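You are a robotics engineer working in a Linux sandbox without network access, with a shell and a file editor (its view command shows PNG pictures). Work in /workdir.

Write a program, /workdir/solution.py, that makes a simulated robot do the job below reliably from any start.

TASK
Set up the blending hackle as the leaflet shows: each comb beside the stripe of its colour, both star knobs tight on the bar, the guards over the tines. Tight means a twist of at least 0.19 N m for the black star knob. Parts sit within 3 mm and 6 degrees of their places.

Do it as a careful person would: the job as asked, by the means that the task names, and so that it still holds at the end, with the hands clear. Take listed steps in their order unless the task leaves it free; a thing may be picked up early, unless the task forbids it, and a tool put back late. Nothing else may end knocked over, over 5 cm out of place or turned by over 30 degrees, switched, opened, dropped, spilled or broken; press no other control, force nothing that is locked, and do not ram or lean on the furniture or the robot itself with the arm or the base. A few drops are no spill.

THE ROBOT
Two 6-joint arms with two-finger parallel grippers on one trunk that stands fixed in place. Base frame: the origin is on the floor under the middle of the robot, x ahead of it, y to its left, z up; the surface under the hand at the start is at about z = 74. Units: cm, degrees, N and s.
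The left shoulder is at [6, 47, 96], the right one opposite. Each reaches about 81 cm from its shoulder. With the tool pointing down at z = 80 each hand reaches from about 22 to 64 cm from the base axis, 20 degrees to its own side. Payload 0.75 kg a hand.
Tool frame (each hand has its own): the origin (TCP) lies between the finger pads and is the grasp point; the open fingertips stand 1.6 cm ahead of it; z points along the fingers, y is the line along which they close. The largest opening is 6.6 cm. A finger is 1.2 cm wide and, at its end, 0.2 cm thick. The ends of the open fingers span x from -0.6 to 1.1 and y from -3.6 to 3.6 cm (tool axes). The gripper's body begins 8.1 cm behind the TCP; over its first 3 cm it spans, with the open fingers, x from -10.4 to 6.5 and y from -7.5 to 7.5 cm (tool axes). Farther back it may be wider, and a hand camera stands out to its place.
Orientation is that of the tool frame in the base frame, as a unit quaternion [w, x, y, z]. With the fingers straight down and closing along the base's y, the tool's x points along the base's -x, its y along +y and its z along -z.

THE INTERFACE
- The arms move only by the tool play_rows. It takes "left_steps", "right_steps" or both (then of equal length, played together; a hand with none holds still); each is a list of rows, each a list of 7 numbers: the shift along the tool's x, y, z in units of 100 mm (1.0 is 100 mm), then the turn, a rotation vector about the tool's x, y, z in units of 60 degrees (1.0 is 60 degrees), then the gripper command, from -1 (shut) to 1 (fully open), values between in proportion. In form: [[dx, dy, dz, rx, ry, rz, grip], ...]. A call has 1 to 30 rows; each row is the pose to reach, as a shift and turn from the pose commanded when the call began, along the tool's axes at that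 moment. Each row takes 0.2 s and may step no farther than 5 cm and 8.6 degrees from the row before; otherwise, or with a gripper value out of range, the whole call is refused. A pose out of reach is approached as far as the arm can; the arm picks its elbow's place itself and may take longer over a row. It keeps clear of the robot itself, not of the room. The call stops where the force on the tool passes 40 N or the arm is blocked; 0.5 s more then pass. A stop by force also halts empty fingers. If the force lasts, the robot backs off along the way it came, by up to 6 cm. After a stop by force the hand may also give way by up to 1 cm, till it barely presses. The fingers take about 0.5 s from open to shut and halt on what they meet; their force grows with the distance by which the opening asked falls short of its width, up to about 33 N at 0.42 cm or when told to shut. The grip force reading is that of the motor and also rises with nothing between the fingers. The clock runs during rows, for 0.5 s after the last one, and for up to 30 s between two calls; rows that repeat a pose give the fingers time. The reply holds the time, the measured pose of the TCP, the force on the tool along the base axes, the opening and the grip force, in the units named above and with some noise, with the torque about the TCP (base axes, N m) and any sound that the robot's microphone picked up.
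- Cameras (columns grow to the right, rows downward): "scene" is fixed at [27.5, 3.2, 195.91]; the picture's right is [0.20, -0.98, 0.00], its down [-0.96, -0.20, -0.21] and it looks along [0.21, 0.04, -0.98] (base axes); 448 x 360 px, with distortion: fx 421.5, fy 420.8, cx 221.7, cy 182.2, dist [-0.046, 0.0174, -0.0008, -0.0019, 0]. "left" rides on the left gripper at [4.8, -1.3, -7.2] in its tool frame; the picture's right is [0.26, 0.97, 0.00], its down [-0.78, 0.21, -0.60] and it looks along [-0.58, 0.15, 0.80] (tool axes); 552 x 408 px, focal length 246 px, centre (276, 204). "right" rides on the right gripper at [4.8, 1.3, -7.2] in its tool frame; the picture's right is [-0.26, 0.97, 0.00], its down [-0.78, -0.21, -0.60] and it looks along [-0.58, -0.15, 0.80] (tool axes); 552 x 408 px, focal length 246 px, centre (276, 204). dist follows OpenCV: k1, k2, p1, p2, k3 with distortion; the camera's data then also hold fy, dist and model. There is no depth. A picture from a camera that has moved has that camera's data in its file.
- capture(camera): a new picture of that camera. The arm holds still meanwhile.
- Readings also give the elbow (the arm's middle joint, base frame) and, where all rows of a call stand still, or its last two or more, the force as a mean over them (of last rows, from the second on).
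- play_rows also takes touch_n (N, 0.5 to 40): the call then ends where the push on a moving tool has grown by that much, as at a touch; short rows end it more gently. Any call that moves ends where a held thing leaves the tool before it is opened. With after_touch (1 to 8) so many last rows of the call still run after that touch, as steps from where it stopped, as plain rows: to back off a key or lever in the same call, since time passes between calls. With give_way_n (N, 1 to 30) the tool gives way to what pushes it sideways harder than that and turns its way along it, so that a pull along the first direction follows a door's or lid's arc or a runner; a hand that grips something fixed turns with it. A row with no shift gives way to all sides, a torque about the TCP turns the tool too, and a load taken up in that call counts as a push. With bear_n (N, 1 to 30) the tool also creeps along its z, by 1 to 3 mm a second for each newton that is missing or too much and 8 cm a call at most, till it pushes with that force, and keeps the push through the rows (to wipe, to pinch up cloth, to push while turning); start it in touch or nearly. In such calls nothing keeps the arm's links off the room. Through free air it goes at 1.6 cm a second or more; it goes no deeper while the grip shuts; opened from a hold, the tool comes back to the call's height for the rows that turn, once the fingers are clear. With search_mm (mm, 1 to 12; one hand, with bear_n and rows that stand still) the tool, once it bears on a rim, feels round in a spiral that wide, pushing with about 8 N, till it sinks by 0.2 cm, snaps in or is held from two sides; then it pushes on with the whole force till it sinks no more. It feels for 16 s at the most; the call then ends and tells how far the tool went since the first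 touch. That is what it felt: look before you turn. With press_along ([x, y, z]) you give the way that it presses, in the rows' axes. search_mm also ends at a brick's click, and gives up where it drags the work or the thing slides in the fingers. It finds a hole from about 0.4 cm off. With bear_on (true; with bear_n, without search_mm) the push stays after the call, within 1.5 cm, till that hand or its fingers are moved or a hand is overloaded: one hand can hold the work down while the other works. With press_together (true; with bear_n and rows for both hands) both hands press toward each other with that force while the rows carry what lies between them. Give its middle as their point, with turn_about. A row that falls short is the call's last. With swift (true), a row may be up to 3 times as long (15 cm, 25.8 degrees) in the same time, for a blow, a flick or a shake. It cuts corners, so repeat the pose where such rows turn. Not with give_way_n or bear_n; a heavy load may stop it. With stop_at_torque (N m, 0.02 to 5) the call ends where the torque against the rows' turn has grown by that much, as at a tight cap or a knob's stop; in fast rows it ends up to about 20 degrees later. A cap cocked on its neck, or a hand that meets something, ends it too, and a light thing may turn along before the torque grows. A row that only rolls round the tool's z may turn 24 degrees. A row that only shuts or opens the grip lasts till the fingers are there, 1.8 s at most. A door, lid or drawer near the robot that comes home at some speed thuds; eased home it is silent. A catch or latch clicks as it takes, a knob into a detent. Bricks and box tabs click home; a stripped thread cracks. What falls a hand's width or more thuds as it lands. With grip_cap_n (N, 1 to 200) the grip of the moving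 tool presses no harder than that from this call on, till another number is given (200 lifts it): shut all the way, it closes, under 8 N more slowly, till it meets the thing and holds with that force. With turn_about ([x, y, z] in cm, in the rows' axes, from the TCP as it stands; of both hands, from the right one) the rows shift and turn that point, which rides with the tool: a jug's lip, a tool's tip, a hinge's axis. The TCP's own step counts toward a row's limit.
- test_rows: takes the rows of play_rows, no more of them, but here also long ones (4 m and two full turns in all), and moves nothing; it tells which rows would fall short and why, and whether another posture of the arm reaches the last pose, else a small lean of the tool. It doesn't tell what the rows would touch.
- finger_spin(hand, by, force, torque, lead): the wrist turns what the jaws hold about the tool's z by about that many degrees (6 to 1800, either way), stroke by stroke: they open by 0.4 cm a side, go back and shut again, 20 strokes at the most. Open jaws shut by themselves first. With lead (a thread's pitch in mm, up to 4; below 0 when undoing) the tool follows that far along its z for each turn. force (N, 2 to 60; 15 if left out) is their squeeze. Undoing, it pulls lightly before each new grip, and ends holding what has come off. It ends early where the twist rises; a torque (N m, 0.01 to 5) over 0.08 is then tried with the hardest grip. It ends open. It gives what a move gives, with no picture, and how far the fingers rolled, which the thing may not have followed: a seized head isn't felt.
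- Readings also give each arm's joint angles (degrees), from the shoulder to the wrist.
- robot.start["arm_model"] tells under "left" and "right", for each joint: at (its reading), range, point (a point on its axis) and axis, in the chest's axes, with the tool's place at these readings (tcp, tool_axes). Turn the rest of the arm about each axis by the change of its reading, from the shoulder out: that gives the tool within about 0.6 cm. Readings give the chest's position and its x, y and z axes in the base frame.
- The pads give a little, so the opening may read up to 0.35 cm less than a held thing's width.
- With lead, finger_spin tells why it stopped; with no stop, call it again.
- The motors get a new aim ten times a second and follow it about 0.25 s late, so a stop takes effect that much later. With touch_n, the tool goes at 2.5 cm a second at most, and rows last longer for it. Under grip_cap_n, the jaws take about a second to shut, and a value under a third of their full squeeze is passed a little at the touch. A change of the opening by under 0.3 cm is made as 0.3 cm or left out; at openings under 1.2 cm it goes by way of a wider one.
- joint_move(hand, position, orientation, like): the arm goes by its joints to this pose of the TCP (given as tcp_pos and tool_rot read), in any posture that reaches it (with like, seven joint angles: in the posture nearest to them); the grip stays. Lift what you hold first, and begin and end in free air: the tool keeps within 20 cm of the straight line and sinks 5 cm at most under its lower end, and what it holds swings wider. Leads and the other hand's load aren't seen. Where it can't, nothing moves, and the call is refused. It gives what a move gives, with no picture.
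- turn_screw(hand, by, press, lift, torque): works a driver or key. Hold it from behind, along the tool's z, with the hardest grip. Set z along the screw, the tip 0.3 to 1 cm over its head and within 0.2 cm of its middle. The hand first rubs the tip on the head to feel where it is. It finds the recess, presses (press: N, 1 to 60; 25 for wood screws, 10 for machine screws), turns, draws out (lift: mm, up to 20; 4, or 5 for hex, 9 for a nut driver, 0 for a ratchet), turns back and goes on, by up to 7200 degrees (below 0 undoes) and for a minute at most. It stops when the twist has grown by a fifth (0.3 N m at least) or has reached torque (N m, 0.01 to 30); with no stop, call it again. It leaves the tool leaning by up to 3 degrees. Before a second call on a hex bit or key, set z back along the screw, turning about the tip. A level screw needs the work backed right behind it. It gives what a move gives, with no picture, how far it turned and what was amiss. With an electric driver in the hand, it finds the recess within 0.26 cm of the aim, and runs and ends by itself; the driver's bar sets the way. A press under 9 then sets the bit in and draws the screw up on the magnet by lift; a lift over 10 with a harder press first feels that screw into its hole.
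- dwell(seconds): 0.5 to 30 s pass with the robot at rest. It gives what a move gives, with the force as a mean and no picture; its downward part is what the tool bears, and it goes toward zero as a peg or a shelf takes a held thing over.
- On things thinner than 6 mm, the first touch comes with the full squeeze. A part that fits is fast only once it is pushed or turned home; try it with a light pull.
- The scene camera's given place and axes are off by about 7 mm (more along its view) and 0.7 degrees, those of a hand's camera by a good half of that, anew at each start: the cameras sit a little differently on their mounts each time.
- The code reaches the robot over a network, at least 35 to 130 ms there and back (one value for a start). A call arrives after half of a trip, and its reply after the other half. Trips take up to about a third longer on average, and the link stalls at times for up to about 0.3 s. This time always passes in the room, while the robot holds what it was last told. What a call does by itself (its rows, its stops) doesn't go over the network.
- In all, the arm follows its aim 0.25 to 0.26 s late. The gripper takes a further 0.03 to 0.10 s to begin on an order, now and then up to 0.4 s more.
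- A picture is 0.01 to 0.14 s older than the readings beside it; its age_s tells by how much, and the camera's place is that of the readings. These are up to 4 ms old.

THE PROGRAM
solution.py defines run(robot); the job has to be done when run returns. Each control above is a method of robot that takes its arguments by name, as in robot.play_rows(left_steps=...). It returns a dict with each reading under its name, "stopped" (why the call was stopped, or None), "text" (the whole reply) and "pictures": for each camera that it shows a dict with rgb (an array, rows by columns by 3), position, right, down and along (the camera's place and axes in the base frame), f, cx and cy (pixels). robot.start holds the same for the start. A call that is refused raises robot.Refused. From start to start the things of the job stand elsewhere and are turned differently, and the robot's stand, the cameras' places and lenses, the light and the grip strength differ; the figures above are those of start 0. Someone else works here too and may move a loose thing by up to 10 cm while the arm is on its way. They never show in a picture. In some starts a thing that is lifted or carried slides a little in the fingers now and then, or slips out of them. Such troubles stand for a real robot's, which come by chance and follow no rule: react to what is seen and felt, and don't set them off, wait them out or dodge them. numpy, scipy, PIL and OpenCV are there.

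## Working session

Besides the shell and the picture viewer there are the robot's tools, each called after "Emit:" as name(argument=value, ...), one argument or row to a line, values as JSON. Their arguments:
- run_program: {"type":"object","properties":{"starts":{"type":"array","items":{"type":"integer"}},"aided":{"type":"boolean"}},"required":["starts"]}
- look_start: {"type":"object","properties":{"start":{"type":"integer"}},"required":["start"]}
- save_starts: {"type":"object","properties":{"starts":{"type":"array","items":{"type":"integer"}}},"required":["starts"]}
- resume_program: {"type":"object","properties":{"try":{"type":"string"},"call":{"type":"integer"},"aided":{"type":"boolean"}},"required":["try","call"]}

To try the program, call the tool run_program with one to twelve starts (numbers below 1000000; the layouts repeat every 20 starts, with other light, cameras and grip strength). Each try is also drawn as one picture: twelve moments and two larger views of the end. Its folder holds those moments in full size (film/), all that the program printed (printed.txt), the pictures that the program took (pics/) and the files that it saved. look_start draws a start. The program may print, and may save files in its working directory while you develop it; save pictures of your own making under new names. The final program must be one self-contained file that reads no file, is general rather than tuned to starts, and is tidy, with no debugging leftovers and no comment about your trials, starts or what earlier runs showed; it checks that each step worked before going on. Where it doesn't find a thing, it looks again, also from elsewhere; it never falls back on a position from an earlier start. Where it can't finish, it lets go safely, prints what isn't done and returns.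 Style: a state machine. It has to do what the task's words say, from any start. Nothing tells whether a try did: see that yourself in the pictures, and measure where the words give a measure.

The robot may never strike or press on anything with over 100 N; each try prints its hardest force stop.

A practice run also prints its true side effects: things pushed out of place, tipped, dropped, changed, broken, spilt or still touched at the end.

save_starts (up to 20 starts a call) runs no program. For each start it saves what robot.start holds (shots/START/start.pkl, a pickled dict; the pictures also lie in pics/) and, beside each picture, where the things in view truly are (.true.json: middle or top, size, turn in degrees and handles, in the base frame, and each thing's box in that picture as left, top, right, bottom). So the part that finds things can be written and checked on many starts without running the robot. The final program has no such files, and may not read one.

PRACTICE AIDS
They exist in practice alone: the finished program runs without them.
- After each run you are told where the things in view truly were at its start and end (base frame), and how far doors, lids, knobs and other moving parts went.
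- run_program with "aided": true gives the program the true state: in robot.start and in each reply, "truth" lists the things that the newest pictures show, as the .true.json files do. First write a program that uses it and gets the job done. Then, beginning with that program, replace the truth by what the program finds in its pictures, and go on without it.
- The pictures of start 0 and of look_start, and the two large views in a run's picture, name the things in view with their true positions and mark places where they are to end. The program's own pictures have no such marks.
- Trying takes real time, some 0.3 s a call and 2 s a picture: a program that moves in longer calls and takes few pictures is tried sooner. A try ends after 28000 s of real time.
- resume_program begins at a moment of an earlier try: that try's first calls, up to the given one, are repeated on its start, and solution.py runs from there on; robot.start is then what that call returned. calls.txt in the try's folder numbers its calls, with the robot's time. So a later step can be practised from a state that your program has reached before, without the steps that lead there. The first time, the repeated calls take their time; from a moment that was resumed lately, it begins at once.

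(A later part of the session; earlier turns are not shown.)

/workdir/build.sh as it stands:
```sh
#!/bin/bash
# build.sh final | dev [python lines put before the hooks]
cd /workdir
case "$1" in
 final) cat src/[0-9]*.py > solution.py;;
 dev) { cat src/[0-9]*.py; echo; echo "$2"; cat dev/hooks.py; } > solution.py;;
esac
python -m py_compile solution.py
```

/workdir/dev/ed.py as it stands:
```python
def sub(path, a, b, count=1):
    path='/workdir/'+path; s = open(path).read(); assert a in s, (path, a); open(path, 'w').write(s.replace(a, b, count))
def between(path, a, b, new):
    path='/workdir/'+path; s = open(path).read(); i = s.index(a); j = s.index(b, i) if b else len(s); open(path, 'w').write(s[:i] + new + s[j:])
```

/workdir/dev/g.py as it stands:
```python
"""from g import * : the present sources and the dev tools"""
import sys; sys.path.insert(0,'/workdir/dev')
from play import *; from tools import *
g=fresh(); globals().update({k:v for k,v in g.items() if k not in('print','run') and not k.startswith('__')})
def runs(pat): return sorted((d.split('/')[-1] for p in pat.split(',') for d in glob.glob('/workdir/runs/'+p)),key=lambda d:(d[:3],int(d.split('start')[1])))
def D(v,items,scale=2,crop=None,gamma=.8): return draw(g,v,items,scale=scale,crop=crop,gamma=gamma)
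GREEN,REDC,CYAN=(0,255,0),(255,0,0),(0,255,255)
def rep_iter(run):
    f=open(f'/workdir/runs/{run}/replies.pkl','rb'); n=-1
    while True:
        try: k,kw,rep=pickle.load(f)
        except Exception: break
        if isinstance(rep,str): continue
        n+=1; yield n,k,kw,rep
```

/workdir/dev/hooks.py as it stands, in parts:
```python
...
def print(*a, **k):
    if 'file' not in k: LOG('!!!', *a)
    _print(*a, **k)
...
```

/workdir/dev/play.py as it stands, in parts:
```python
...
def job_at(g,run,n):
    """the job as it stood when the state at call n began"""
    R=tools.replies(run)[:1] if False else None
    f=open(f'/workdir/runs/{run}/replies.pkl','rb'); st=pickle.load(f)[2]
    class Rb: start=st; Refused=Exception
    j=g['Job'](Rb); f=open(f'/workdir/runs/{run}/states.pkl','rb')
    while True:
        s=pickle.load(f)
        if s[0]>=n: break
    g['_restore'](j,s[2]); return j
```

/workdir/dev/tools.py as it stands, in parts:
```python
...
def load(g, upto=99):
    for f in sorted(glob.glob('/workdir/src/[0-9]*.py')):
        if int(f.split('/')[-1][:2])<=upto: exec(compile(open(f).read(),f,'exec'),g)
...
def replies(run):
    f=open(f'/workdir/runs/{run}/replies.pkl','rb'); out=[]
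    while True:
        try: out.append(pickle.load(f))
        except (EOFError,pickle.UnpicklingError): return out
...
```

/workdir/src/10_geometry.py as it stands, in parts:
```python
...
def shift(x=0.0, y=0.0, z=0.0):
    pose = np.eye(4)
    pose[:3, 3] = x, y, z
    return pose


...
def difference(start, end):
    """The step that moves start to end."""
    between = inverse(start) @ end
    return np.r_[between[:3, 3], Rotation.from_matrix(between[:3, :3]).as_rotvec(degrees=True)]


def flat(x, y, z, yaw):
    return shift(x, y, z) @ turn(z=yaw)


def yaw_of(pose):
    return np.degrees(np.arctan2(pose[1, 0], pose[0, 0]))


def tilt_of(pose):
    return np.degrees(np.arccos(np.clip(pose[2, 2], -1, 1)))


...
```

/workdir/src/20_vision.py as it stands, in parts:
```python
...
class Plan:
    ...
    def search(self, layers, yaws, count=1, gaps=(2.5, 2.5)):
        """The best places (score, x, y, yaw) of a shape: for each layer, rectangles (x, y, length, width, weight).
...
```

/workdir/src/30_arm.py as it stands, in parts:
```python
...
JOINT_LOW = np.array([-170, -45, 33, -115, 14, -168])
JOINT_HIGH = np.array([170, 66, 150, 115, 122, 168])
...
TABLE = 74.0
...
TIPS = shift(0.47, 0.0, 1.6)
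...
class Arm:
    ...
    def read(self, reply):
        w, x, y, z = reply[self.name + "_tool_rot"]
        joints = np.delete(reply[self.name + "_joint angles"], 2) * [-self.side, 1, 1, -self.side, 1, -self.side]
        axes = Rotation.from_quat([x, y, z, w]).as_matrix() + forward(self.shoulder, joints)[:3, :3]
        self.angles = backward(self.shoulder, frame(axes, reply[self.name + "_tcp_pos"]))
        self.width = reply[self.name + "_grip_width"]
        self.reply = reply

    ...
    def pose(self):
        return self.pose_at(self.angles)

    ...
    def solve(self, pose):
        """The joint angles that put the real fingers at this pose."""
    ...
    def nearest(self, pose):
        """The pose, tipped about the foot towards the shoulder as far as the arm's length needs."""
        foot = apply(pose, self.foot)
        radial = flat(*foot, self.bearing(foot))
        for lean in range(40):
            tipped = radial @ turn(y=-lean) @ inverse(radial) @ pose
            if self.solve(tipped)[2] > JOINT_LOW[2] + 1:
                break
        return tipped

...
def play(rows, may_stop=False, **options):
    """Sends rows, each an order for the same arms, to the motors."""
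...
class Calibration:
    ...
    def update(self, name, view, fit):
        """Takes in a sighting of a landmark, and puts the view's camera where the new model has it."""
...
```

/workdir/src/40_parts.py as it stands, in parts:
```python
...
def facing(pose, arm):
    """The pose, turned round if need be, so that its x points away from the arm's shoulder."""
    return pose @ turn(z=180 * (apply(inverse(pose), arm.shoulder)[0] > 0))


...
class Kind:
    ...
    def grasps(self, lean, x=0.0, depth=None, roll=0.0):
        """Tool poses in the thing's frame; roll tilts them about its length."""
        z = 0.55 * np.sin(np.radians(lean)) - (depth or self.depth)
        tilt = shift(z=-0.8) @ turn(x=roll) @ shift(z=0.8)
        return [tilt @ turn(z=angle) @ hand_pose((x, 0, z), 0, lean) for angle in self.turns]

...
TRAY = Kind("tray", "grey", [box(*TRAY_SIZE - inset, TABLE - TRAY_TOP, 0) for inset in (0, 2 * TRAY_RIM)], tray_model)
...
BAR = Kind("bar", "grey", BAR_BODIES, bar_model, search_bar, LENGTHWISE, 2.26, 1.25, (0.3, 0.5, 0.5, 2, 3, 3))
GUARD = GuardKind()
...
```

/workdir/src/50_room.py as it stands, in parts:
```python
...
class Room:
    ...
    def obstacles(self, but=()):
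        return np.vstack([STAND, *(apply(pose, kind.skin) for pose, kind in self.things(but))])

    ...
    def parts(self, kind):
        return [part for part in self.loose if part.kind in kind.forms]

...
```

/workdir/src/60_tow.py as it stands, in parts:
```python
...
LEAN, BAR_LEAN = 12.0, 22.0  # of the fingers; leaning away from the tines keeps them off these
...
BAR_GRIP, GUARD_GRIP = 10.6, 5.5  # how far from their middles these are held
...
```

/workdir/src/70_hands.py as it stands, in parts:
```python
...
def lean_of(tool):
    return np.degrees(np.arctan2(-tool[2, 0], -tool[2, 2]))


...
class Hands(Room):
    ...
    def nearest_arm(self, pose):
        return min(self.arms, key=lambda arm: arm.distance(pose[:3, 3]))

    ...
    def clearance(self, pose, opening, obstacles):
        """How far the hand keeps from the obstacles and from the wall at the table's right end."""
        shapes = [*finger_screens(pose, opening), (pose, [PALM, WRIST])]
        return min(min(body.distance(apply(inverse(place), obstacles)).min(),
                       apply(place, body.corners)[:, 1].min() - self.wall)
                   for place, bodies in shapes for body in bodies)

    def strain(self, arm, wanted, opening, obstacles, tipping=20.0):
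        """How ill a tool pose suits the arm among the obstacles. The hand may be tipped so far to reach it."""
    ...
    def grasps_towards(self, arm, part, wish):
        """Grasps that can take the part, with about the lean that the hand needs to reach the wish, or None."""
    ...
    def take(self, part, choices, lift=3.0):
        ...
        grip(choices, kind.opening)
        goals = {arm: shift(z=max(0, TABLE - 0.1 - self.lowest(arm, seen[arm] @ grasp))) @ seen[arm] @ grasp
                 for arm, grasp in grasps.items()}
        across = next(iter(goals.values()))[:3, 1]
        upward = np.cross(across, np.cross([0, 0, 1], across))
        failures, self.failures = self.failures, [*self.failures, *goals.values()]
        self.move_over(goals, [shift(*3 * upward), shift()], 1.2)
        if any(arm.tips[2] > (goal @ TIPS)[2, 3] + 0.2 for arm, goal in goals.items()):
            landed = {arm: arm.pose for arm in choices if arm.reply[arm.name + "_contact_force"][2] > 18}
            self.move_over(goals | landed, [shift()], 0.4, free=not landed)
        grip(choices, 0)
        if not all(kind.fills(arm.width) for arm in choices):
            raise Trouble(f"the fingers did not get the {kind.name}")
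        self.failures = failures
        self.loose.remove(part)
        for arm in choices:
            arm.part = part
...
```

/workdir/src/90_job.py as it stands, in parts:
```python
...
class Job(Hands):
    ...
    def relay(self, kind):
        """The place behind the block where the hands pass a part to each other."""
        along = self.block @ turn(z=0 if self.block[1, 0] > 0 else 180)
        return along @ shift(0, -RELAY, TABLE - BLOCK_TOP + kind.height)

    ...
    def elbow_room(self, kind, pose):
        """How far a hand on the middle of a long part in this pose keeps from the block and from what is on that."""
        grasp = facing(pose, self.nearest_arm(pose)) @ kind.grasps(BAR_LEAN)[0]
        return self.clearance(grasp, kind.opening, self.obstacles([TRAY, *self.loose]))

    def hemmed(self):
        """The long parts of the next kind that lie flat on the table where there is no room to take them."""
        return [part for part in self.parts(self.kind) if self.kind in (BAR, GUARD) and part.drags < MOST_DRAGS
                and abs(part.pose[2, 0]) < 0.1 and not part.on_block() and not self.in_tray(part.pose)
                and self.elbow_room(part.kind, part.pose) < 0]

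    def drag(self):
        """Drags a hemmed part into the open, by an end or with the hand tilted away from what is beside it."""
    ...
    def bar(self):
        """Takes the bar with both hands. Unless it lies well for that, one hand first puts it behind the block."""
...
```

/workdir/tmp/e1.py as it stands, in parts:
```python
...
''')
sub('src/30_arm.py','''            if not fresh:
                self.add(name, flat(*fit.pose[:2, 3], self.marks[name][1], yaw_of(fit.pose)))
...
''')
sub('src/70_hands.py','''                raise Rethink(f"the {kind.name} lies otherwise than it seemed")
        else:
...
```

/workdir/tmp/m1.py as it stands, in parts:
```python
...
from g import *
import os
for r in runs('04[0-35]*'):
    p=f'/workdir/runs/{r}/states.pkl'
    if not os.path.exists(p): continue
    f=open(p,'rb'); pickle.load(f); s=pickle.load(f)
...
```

View /workdir/runs/045_start713/film.png

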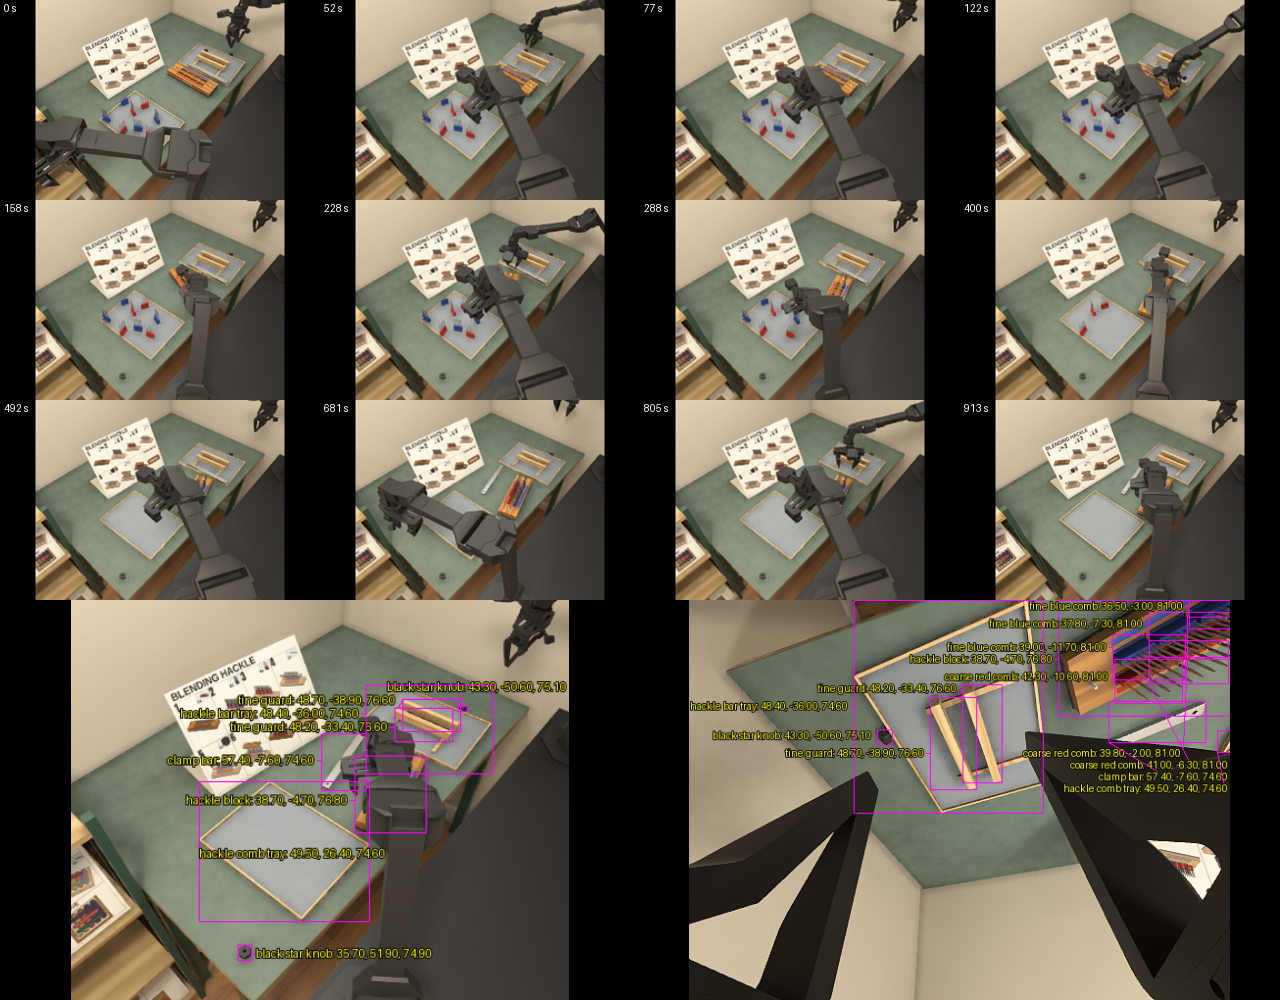

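```bash
cd /workdir && python - <<'E'
import re
s=open('dev/play.py').read()
s=s.replace("""    R=tools.replies(run)[:1] if False else None
    f=open(f'/workdir/runs/{run}/replies.pkl','rb'); st=pickle.load(f)[2]
""","""    import os
    p=f'/workdir/runs/{run}/replies.pkl'
    st=pickle.load(open(p,'rb'))[2] if os.path.exists(p) else pickle.load(open('/workdir/shots/724/start.pkl','rb'))
""")
open('dev/play.py','w').write(s)
E
cat > tmp/d2.py <<'E'
import sys; sys.path.insert(0,'/workdir/dev')
from g import *
for n in (308,334):
    j=job_at(g,'045_start713',n); bar=j.parts(BAR)[0]; print(bar.pose[:3,3],yaw_of(bar.pose),tilt_of(bar.pose),bar.tries, 'block',j.block[:3,3],yaw_of(j.block))
    arm=j.nearest_arm(bar.pose); obst=j.obstacles([bar])
    for lean in (8,20,28,36,40):
      for x in (0,-BAR_GRIP):
        for a in j.arms if x else [arm]:
          G=facing(bar.pose,a)@BAR.grasps(lean,x)[0]; P=a.nearest(G)
          print(a.name,lean,x,'tipped %.0f'%np.linalg.norm(difference(G,P)[3:]),a.solve(P).round(),'gap %.1f'%j.clearance(P,BAR.opening,obst),'strain %.1f'%j.strain(a,G,BAR.opening,obst))
E
python tmp/d2.py; grep -n "BAR_GRIP\|BAR_LEAN =\|RELAY\b" src/*.py | head; grep -n "def facing" -A6 src/*.py; grep -n "def grasps" -A12 src/40_parts.py
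```

```text
[56.63 -7.52 75.99] 105.31317035715955 4.578546325417954 1 block [38.57 -4.33 77.6 ] 106.5708519416691
right 8 0 tipped 14 [ 36.  68.  34.   8.  65. -74.] gap 3.7 strain inf
left 8 -10.6 tipped 15 [-40.  67.  37. -10.  59.  36.] gap 4.2 strain inf
right 8 -10.6 tipped 7 [ 27.  67.  36.   6.  73. -81.] gap 1.6 strain inf
right 20 0 tipped 11 [ 32.  69.  34.  21.  66. -82.] gap 3.6 strain inf
left 20 -10.6 tipped 5 [-38.  67.  36. -17.  60.  41.] gap 4.5 strain inf
right 20 -10.6 tipped 5 [ 23.  69.  34.  19.  75. -88.] gap 1.3 strain inf
right 28 0 tipped 10 [ 30.  69.  36.  30.  66. -89.] gap 3.3 strain inf
left 28 -10.6 tipped 0 [-37.  66.  40. -23.  57.  44.] gap 4.4 strain 0.5
right 28 -10.6 tipped 5 [ 20.  69.  36.  27.  75. -93.] gap 1.1 strain inf
right 36 0 tipped 9 [ 27.  71.  35.  39.  68. -94.] gap 2.6 strain inf
left 36 -10.6 tipped 0 [-35.  61.  53. -35.  46.  56.] gap 3.2 strain 0.7
right 36 -10.6 tipped 5 [ 18.  71.  36.  35.  76. -98.] gap 0.8 strain inf
right 40 0 tipped 9 [ 26.  72.  36.  43.  68. -97.] gap 2.0 strain inf
left 40 -10.6 tipped 0 [-34.  59.  58. -43.  42.  63.] gap 2.6 strain 0.8
right 40 -10.6 tipped 5 [  16.   72.   35.   39.   77. -101.] gap 0.6 strain inf
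[56.84 -7.33 75.53] 103.48157688633022 0.0 0 block [38.5  -4.35 77.6 ] 106.41502476522169
right 8 0 tipped 12 [ 37.  68.  36.   4.  62. -70.] gap 3.2 strain inf
left 8 -10.6 tipped 12 [-41.  68.  36.  -6.  58.  36.] gap 4.6 strain inf
right 8 -10.6 tipped 3 [ 28.  67.  35.   4.  73. -78.] gap 1.9 strain inf
right 20 0 tipped 8 [ 33.  69.  35.  18.  64. -79.] gap 3.6 strain inf
left 20 -10.6 tipped 2 [-38.  69.  34. -15.  60.  41.] gap 4.6 strain inf
right 20 -10.6 tipped 1 [ 23.  68.  36.  16.  73. -85.] gap 1.6 strain inf
right 28 0 tipped 6 [ 30.  70.  34.  26.  65. -85.] gap 3.8 strain inf
left 28 -10.6 tipped 0 [-37.  64.  45. -23.  51.  49.] gap 3.7 strain 0.8
right 28 -10.6 tipped 0 [ 21.  69.  36.  24.  74. -90.] gap 1.4 strain inf
right 36 0 tipped 5 [ 28.  71.  35.  35.  65. -91.] gap 3.1 strain inf
left 36 -10.6 tipped 0 [-35.  60.  56. -37.  41.  62.] gap 2.6 strain 0.9
right 36 -10.6 tipped 0 [ 18.  69.  37.  33.  74. -96.] gap 1.0 strain inf
right 40 0 tipped 4 [ 27.  72.  34.  39.  67. -93.] gap 2.7 strain inf
left 40 -10.6 tipped 0 [-34.  59.  60. -45.  38.  71.] gap 2.1 strain 1.1
right 40 -10.6 tipped 0 [ 17.  70.  37.  37.  75. -98.] gap 0.8 strain inf
src/60_tow.py:6:LEAN, BAR_LEAN = 12.0, 22.0  # of the fingers; leaning away from the tines keeps them off these
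src/60_tow.py:8:BAR_GRIP, GUARD_GRIP = 10.6, 5.5  # how far from their middles these are held
src/60_tow.py:9:RELAY = 10.8  # how far behind the block's middle the hands pass things to each other
src/60_tow.py:33:        outline, relay = centre[:, None] + axis[:, None] * self.OUTLINE, centre - 1j * RELAY * axis
src/60_tow.py:36:                  self.overreach(left, relay + BAR_GRIP * axis, SAFE, -axis, BAR_LEAN),
src/60_tow.py:37:                  self.overreach(right, relay - BAR_GRIP * axis, SAFE, axis, BAR_LEAN)]
src/90_job.py:190:        return along @ shift(0, -RELAY, TABLE - BLOCK_TOP + kind.height)
src/90_job.py:310:        choices = {self.right: BAR.grasps(BAR_LEAN, -BAR_GRIP)[:1], self.left: BAR.grasps(BAR_LEAN, -BAR_GRIP)[1:]}
src/40_parts.py:195:def facing(pose, arm):
src/40_parts.py-196-    """The pose, turned round if need be, so that its x points away from the arm's shoulder."""
src/40_parts.py-197-    return pose @ turn(z=180 * (apply(inverse(pose), arm.shoulder)[0] > 0))
src/40_parts.py-198-
src/40_parts.py-199-
src/40_parts.py-200-def toppled(pose):
src/40_parts.py-201-    return tilt_of(pose) > 25
239:    def grasps(self, lean, x=0.0, depth=None, roll=0.0):
240-        """Tool poses in the thing's frame; roll tilts them about its length."""
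241-        z = 0.55 * np.sin(np.radians(lean)) - (depth or self.depth)
242-        tilt = shift(z=-0.8) @ turn(x=roll) @ shift(z=0.8)
243-        return [tilt @ turn(z=angle) @ hand_pose((x, 0, z), 0, lean) for angle in self.turns]
244-
245-    def righting_grasps(self, pose):
246-        """For a toppled thing: tool poses in its frame that close along the axis about which it fell."""
247-        upward, tilt = np.degrees(np.arctan2(pose[2, 1], pose[2, 0])), tilt_of(pose)
248-        return [shift(*self.middle) @ turn(z=upward) @ turn(y=tilt - lean) @ hand_pose((0, 0, -0.4), heading)
249-                for heading, most in ((0, LEANS[1]), (180, -LEANS[0])) for lean in np.linspace(0, min(most, tilt), 5)]
250-
251-    def squared(self, hold):
```

```bash
cd /workdir && python - <<'E'
import sys; sys.path.insert(0,'dev')
from ed import *
sub('src/30_arm.py','''        """The pose, tipped about the foot towards the shoulder as far as the arm's length needs."""
''','''        """The pose, tipped about the foot towards the shoulder as far as the arm's length needs.

        An empty hand is also tipped to keep the shoulder off the end of its range."""
''')
sub('src/30_arm.py','''            if self.solve(tipped)[2] > JOINT_LOW[2] + 1:
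''','''            lift, elbow = self.solve(tipped)[1:3]
            if elbow > JOINT_LOW[2] + 1 and (self.part or lift < JOINT_HIGH[1]):
''')
sub('src/90_job.py','''        """How far a hand on the middle of a long part in this pose keeps from the block and from what is on that."""
        grasp = facing(pose, self.nearest_arm(pose)) @ kind.grasps(BAR_LEAN)[0]
        return self.clearance(grasp, kind.opening, self.obstacles([TRAY, *self.loose]))
''','''        """How far a hand on the middle of a long part in this pose keeps from the block and the end of its reach."""
        arm = self.nearest_arm(pose)
        grasp = facing(pose, arm) @ kind.grasps(BAR_LEAN)[0]
        tipped = np.linalg.norm(difference(grasp, arm.nearest(grasp))[3:])
        return min(self.clearance(grasp, kind.opening, self.obstacles([TRAY, *self.loose])), (18 - tipped) / 7)
''')
sub('src/90_job.py','''where there is no room to take them."""''','''where they can't be taken by the middle."""''')
E
cat > tmp/d1.py <<'E'
import sys; sys.path.insert(0,'/workdir/dev')
from g import *
import time
run='045_start713'
def trial(kind,pose,label):
    j=job_at(g,run,334); j.kind=kind if kind is BAR else GUARD
    if kind is BAR: part=j.parts(BAR)[0]
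    else:
        part=j.parts(GUARD)[0]; part.kind=kind; j.loose.remove(j.parts(BAR)[0])
    if pose is not None: part.pose=pose(j)
    got={}
    j.make_way=lambda a:None
    def take(p,ch,lift):
        (a,(G,)),=ch.items(); got.update(a=a,G=G,gap=j.clearance(a.nearest(p.pose@G),kind.opening,j.obstacles([p])),start=p.pose); j.loose.remove(p)
        a.angles=a.solve(a.nearest(p.pose@G)); a.go=lambda *x,**k:None
    j.take=take; j.let_go=lambda: (j.loose.append(part),part)[1]
    t=time.time()
    ok=lambda: j.grasps_towards(j.nearest_arm(part.pose),part,j.relay(kind)) is not None
    if not j.hemmed(): print(label,'not hemmed, room %.1f'%j.elbow_room(kind,part.pose),ok()); return
    j.drag()
    if got: print(label,got['a'].name,'x %.1f roll %.0f lean %.0f gap %.2f'%((got['G']@TIPS)[0,3],np.degrees(got['G'][2,1]),lean_of(got['G']),got['gap']),'drag',part.pose[:2,3]-got['start'][:2,3],'%.1fs'%(time.time()-t),ok())
    else: print(label,'NO GRASP',ok())
trial(BAR,None,'real')
for kind in (BAR,GUARD):
  for x in (54,57,60,63,66):
    for y in (0,-7):
        trial(kind,lambda j: flat(x,y,TABLE+kind.height,95),f'{kind.name[-5:]} {x} {y}:')
E
python tmp/d1.py; awk 'length>120' src/*.py
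```

```text
real not hemmed, room 1.1 True
bar 54 0: not hemmed, room 1.0 True
bar 54 -7: not hemmed, room 2.6 True
bar 57 0: left x 6.8 roll 0 lean 38 gap 2.52 drag [-4. -3.] 2.7s True
bar 57 -7: not hemmed, room 1.3 True
bar 60 0: left x 6.8 roll 15 lean 26 gap 2.67 drag [-7. -3.] 3.1s True
bar 60 -7: not hemmed, room 0.0 True
bar 63 0: left x 6.8 roll 15 lean 26 gap 1.54 drag [-9. -4.] 3.6s True
bar 63 -7: right x -6.8 roll -15 lean 26 gap 2.42 drag [-9.  2.] 3.6s True
bar 66 0: left x 12.2 roll 15 lean 14 gap 0.18 drag [0. 0.] 4.4s False
bar 66 -7: right x -6.8 roll -15 lean 14 gap 1.35 drag [-9.  1.] 3.7s True
guard 54 0: not hemmed, room 1.1 True
guard 54 -7: not hemmed, room 2.6 True
guard 57 0: left x 8.6 roll 0 lean 26 gap 3.35 drag [-4. -2.] 3.0s True
guard 57 -7: not hemmed, room 1.4 True
guard 60 0: left x 8.6 roll 0 lean 38 gap 2.73 drag [-7. -2.] 3.3s True
guard 60 -7: not hemmed, room 0.1 True
guard 63 0: left x 8.6 roll 15 lean 26 gap 2.48 drag [-9.  2.] 3.7s True
guard 63 -7: right x -8.6 roll -15 lean 26 gap 2.46 drag [-7.  0.] 3.5s True
guard 66 0: left x 8.6 roll 15 lean 26 gap 1.14 drag [-9.  4.] 4.0s True
guard 66 -7: right x -8.6 roll -15 lean 14 gap 2.25 drag [-9. -2.] 3.7s True
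```

```bash
cd /workdir && grep -n "stopped\|STOP\|force" runs/045_start712/log.txt | head; cat runs/045_start712/printed.txt; n=$(grep -n '!!!' runs/045_start712/log.txt | head -1 | cut -d: -f1); sed -n "$((n-14)),$((n+8))p" runs/045_start712/log.txt | cut -c1-220; grep -n "^KNOB\b\|^KNOB =" -A4 src/40_parts.py
```

```text
71:#23 STOP play_rows {} clock: 54.4
698:#468 STOP play_rows {'stop_at_torque': 0.3} clock: 872.3
711:#479 STOP play_rows {'stop_at_torque': 0.3} clock: 897.3
791:#530 STOP play_rows {'touch_n': 1} clock: 982.9
793:  feel   FEEL [ 33.88 -12.63  79.55] stopped in row 1 (right hand): the force on the tool changed by as much as was asked; the commanded pose now lies on the row's line, as far along as the tool got
972:#683 STOP play_rows {'stop_at_torque': 0.3} clock: 1289.5
979:#688 STOP play_rows {'stop_at_torque': 0.3} clock: 1295.8
987:#694 STOP play_rows {'stop_at_torque': 0.3} clock: 1304.0
The hackle is set up.
  seated #758r share 0.98 n 54 CONFIRM knob True shares [0.98] views 5 [  0.03  -0.05   0.09  -0.07   0.11 -13.72]
  fit_seated #749l  KNOB 1.00 9 z 0.10
  fit_seated #751l  KNOB 0.78 29 z -0.09
  seated #751l share 0.78 n 29 CONFIRM knob True shares [0.78] views 5 [ -0.02  -0.     0.02  -0.02  -0.11 -24.03]
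    #759 t1400 r rows 13 tip [ 36.01 -11.98  88.04] miss [-0.05 -0.09  0.01] lean 12 w 6.59 F [-3.5, -4.3, 1.4] 
  see_block #760r share 0.95 n 195 [37.15 -0.81 77.6 ] yaw -104 tilt 0 surprise 0 resid [-0.02  0.01 -0.05  0.43 -0.24 -0.14]
  seated #760r share 1.00 n 106 CONFIRM guard True shares [1.] views 1 [ 0.03 -0.03  0.01  1.08  0.29  0.1 ]
    #761 t1402 r rows 5 tip [ 33.03 -11.11  88.04] miss [ 0.26 -0.07  0.01] lean 12 w 6.59 F [7.9, 7.3, -1.2] 
  see_block #762r share 0.97 n 284 [37.15 -0.81 77.6 ] yaw -104 tilt 0 surprise 0 resid [ 0.01 -0.01  0.02  0.48  0.24  0.01]
  seated #762r share 0.97 n 146 CONFIRM guard True shares [0.97] views 1 [ 0.07  0.    0.02 -0.43 -0.02 -0.42]
  askew   ASKEW 0 [(array([0.03, 1.67]), -1.1, 0), (array([ 0.07, -1.7 ]), 0.4, 0)]
=== FINISH #762 t1402 real 1996
    #763 t1406 r rows 13 tip [ 28.96 -34.9  105.94] miss [-0.04  0.1  -0.06] lean 10 w 6.59 F [5.9, 3.8, 2.5] 
  askew   ASKEW 0 [(array([0.03, 1.67]), -1.1, 0), (array([ 0.07, -1.7 ]), 0.4, 0)]
!!! The hackle is set up.
real time 1998
420:KNOB = KnobKind("knob", "black", KNOB_BODIES, knob_model, search_knobs,
421-                [turn(z=20), turn(z=40), *(turn(z=72 * k) @ shift(x=0.8) for k in range(5))], 2.5, 1.6,
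422-                (0.3, 0.3, 0.15, 3, 3, 15))
423-
424-# Where the parts belong, in the block's frame and in the leaflet's order.
```

```bash
cd /workdir && sed -n 60,86p runs/045_start712/log.txt | cut -c1-260; cat > tmp/land.py <<'E'
import glob,re
n=0;tot=0
for f in sorted(glob.glob('/workdir/runs/04[1-5]_*/log.txt')):
    L=open(f).read().split('\n')
    for i,l in enumerate(L):
        if l.startswith('  sight'):
            seg=[]
            for m in L[i+1:i+12]:
                if re.search(r'grip . 0.0',m) : seg.append(m); break
                if m.startswith('  sight') or m.startswith('=='): seg=[];break
                seg.append(m)
            mv=[m for m in seg if ' rows ' in m]
            if not mv: continue
            tot+=1
            F=[float(re.search(r'F \[.*?, .*?, (.*?)\]',m).group(1)) for m in mv]
            if max(F)>18:
                n+=1; print(f.split('/')[-2],l[:75]); [print('     ',m.strip()[:150]) for m in seg[1:]]
print(n,tot)
E
python tmp/land.py | tail -60
```

```text
      [ 34.59 -45.08  76.29] yaw 7 tilt 0 1.00 30
      -> 2
=== CHOOSE #16 t23 real 75
  askew   
=== STAGE #16 t23 real 75
    #17 t42 l rows 15 tip [ 29.05  34.95 105.99] miss [ 0.05 -0.05 -0.01] lean 10 w 6.59 F [5.3, -3.4, 2.7] 
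    #18 t45 r rows 13 tip [ 29.24 -43.63  79.53] miss [ 0.29 -0.    0.15] lean 12 w 4.0 F [1.4, -0.9, 4.0] 
  sight #19r share 0.93 n 68 knob [ 28.81 -43.02  76.52] yaw 11 tilt 1 off [-0.04 -0.31  0.06  0.63 -0.13  1.1 ]
    #20 grip r 3.9 -> 4.0 0.1
    #21 t53 r rows 6 tip [ 28.89 -43.02  75.38] miss [ 0.08 -0.01  0.35] lean 13 w 3.89 F [-4.3, -4.9, 33.4] 
    #22 t54 r rows 1 tip [ 28.86 -43.03  75.39] miss [-0.02 -0.01  0.01] lean 13 w 3.85 F [-2.6, -3.2, 25.7] push [0.89 0.24 1.56] twist 0.14
#23 STOP play_rows {} clock: 54.4
    #24 grip r 0.0 -> 2.52 32.9
    #25 t57 r rows 5 tip [ 28.55 -42.96  78.24] miss [-0.22  0.03 -0.14] lean 13 w 2.52 F [-0.1, 0.8, -7.0] 
  see_held #26r share 0.89 n 73 knob moved [-0.01  0.02 -0.02  0.4  -0.32  0.63]
    #28 t66 r rows 33 tip [28.38  1.91 76.13] miss [-0.12 -0.09 -0.06] lean 12 w 2.52 F [-0.6, -0.6, 2.9] 
  see_held #29r share 0.95 n 78 knob moved [-0.01  0.04 -0.06  0.48 -0.52  0.04]
    #30 t68 r rows 4 tip [28.43  2.08 75.09] miss [-0.07  0.1   0.52] lean 12 w 2.52 F [-2.1, -3.0, 7.9] push [ 2.02  3.88 -5.55] twist 0.04
    #31 grip r 3.9 -> 3.92 0.1
    #32 t71 r rows 5 tip [28.38  1.74 77.73] miss [ 0.02 -0.2  -0.34] lean 12 w 3.92 F [0.8, 0.5, -6.1] 
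=== CHOOSE #32 t71 real 166
  askew   
=== STAGE #32 t71 real 166
    #33 t76 r rows 19 tip [ 28.95 -34.94 105.95] miss [-0.05  0.06 -0.05] lean 10 w 3.92 F [5.5, 4.2, 3.5] 
    #34 t80 l rows 18 tip [28.57  2.99 79.01] miss [ 0.14 -0.02 -0.08] lean 11 w 4.0 F [0.7, -0.4, 4.1] 
  sight #35l share 0.96 n 72 knob [28.49  2.47 76.02] yaw -0 tilt 1 off [ 0.06  0.37 -0.15 -1.57  0.28 -0.13]
    #36 grip l 3.9 -> 4.0 0.1
041_start510   sight #360l share 0.89 n 149 bar [51.15 -4.57 75.41] yaw 102 tilt 1 off [
      #361 grip l 3.7 -> 3.65 0.1
      #362 t616 r rows 7 tip [ 53.3  -14.92  74.36] miss [-0.07 -0.13  0.1 ] lean 22 w 3.71 F [-12.8, -7.7, 5.3]
      #362 t616 l rows 7 tip [49.9   5.97 75.43] miss [0.91 0.2  1.19] lean 24 w 3.71 F [-6.3, 8.0, 14.3]
      #363 t618 r rows 2 tip [ 53.39 -14.85  74.34] miss [ 0.02 -0.07  0.08] lean 22 w 3.71 F [-11.5, -6.3, 5.5]
      #363 t618 l rows 5 tip [49.95  5.84 75.44] miss [0.96 0.06 1.2 ] lean 25 w 3.68 F [-0.9, 6.3, 22.9]
      #364 grip r 0.0 -> 2.27 21.3
042_start612   sight #19r share 0.81 n 61 knob [ 28.8  -42.91  76.49] yaw 13 tilt 0 off 
      #21 t50 r rows 6 tip [ 28.95 -42.91  75.23] miss [0.15 0.   0.23] lean 12 w 4.05 F [2.2, -1.4, 9.8]
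      #22 t52 r rows 2 tip [ 28.97 -42.91  75.2 ] miss [ 0.17 -0.    0.2 ] lean 12 w 4.05 F [1.0, -3.1, 21.8]
      #23 grip r 0.0 -> 2.55 22.2
042_start613   sight #613r share 0.65 n 49 knob [ 42.74 -49.7   76.03] yaw 103 tilt 1 of
      #615 t1133 r rows 7 tip [ 42.56 -49.59  74.74] miss [-0.15  0.11  0.19] lean 11 w 3.99 F [-9.1, 1.1, 19.1]
      #616 grip r 0.0 -> 3.01 32.8
043_start700   sight #490r share 0.90 n 72 knob [ 36.9  -41.17  76.53] yaw -27 tilt 2 of
      #492 t863 r rows 7 tip [ 37.03 -41.32  75.41] miss [ 0.14 -0.1   0.36] lean 10 w 4.07 F [-2.3, -2.0, 18.6]
      #493 t864 r rows 1 tip [ 37.03 -41.33  75.41] miss [-0.   -0.01  0.  ] lean 10 w 4.05 F [-2.6, -1.0, 15.1] push [ 0.02  0.06 -0.08] twist 0.01
      #494 grip r 0.0 -> 2.52 32.7
043_start717   sight #457r share 0.97 n 73 bar [ 45.71 -11.95  75.25] yaw 91 tilt 0 off 
      #459 t826 r rows 7 tip [ 46.66 -12.18  75.5 ] miss [ 0.96 -0.23  1.23] lean 29 w 3.71 F [-6.1, -7.9, 16.0]
      #460 t827 r rows 5 tip [ 46.7  -12.17  75.49] miss [ 1.   -0.22  1.22] lean 29 w 3.73 F [-4.9, -10.1, 28.2]
      #461 grip r 0.0 -> 0.0 24.0
045_start712   sight #19r share 0.93 n 68 knob [ 28.81 -43.02  76.52] yaw 11 tilt 1 off 
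      #21 t53 r rows 6 tip [ 28.89 -43.02  75.38] miss [ 0.08 -0.01  0.35] lean 13 w 3.89 F [-4.3, -4.9, 33.4]
      #22 t54 r rows 1 tip [ 28.86 -43.03  75.39] miss [-0.02 -0.01  0.01] lean 13 w 3.85 F [-2.6, -3.2, 25.7] push [0.89 0.24 1.56] twist 0.14
      #23 STOP play_rows {} clock: 54.4
      #24 grip r 0.0 -> 2.52 32.9
045_start724   sight #35l share 1.00 n 77 knob [33.26  1.95 76.03] yaw 31 tilt 0 off [ 0
      #37 t80 l rows 7 tip [33.15  2.26 75.4 ] miss [-0.11  0.31  0.86] lean 12 w 4.02 F [-7.3, 14.3, 25.0]
      #38 t81 l rows 1 tip [33.15  2.26 75.4 ] miss [ 0.  0. -0.] lean 12 w 4.02 F [-7.9, 13.5, 26.8] push [ 0. -0. -0.] twist 0.26
      #39 grip l 0.0 -> 2.54 33.0
7 788
```

```bash
cd /workdir && python - <<'E'
import sys; sys.path.insert(0,'dev')
from ed import *
sub('src/70_hands.py','''landed = {arm: arm.pose for arm in choices if''','''landed = {arm: shift(z=0.1) @ arm.pose for arm in choices if''')
E
awk 'length>120' src/*.py; cp -r src src_v12; ./build.sh dev "STOP = lambda j, s: j.setbacks > 9 or max(a.reply['clock'] for a in j.arms) > 2800"; df -h /workdir | tail -1; cat dev/sum.sh
```

```text
/dev/vda        252G  3.0G   79G   4% /
#!/bin/bash
# sum.sh 'glob' [from state regex] : the main events of runs
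for d in /workdir/runs/$1; do echo "#### $(basename $d)"; grep -E "^===|!!!|STOP|SOUND|EXC|Error|TIGHT " $d/log.txt | grep -v "CHOOSE\|stop_at_torque" | sed 's/  */ /g; s/\[ /[/g; s/ t[0-9]* real.*//; s/=== /|/; s/|COMB #/c/; s/|TOW #/t/' | cut -c1-110 | head -${2:-60} | tr '\n' ' ' | sed 's/|CALIBRATE #0 |SURVEY #0 //'; echo; done
```

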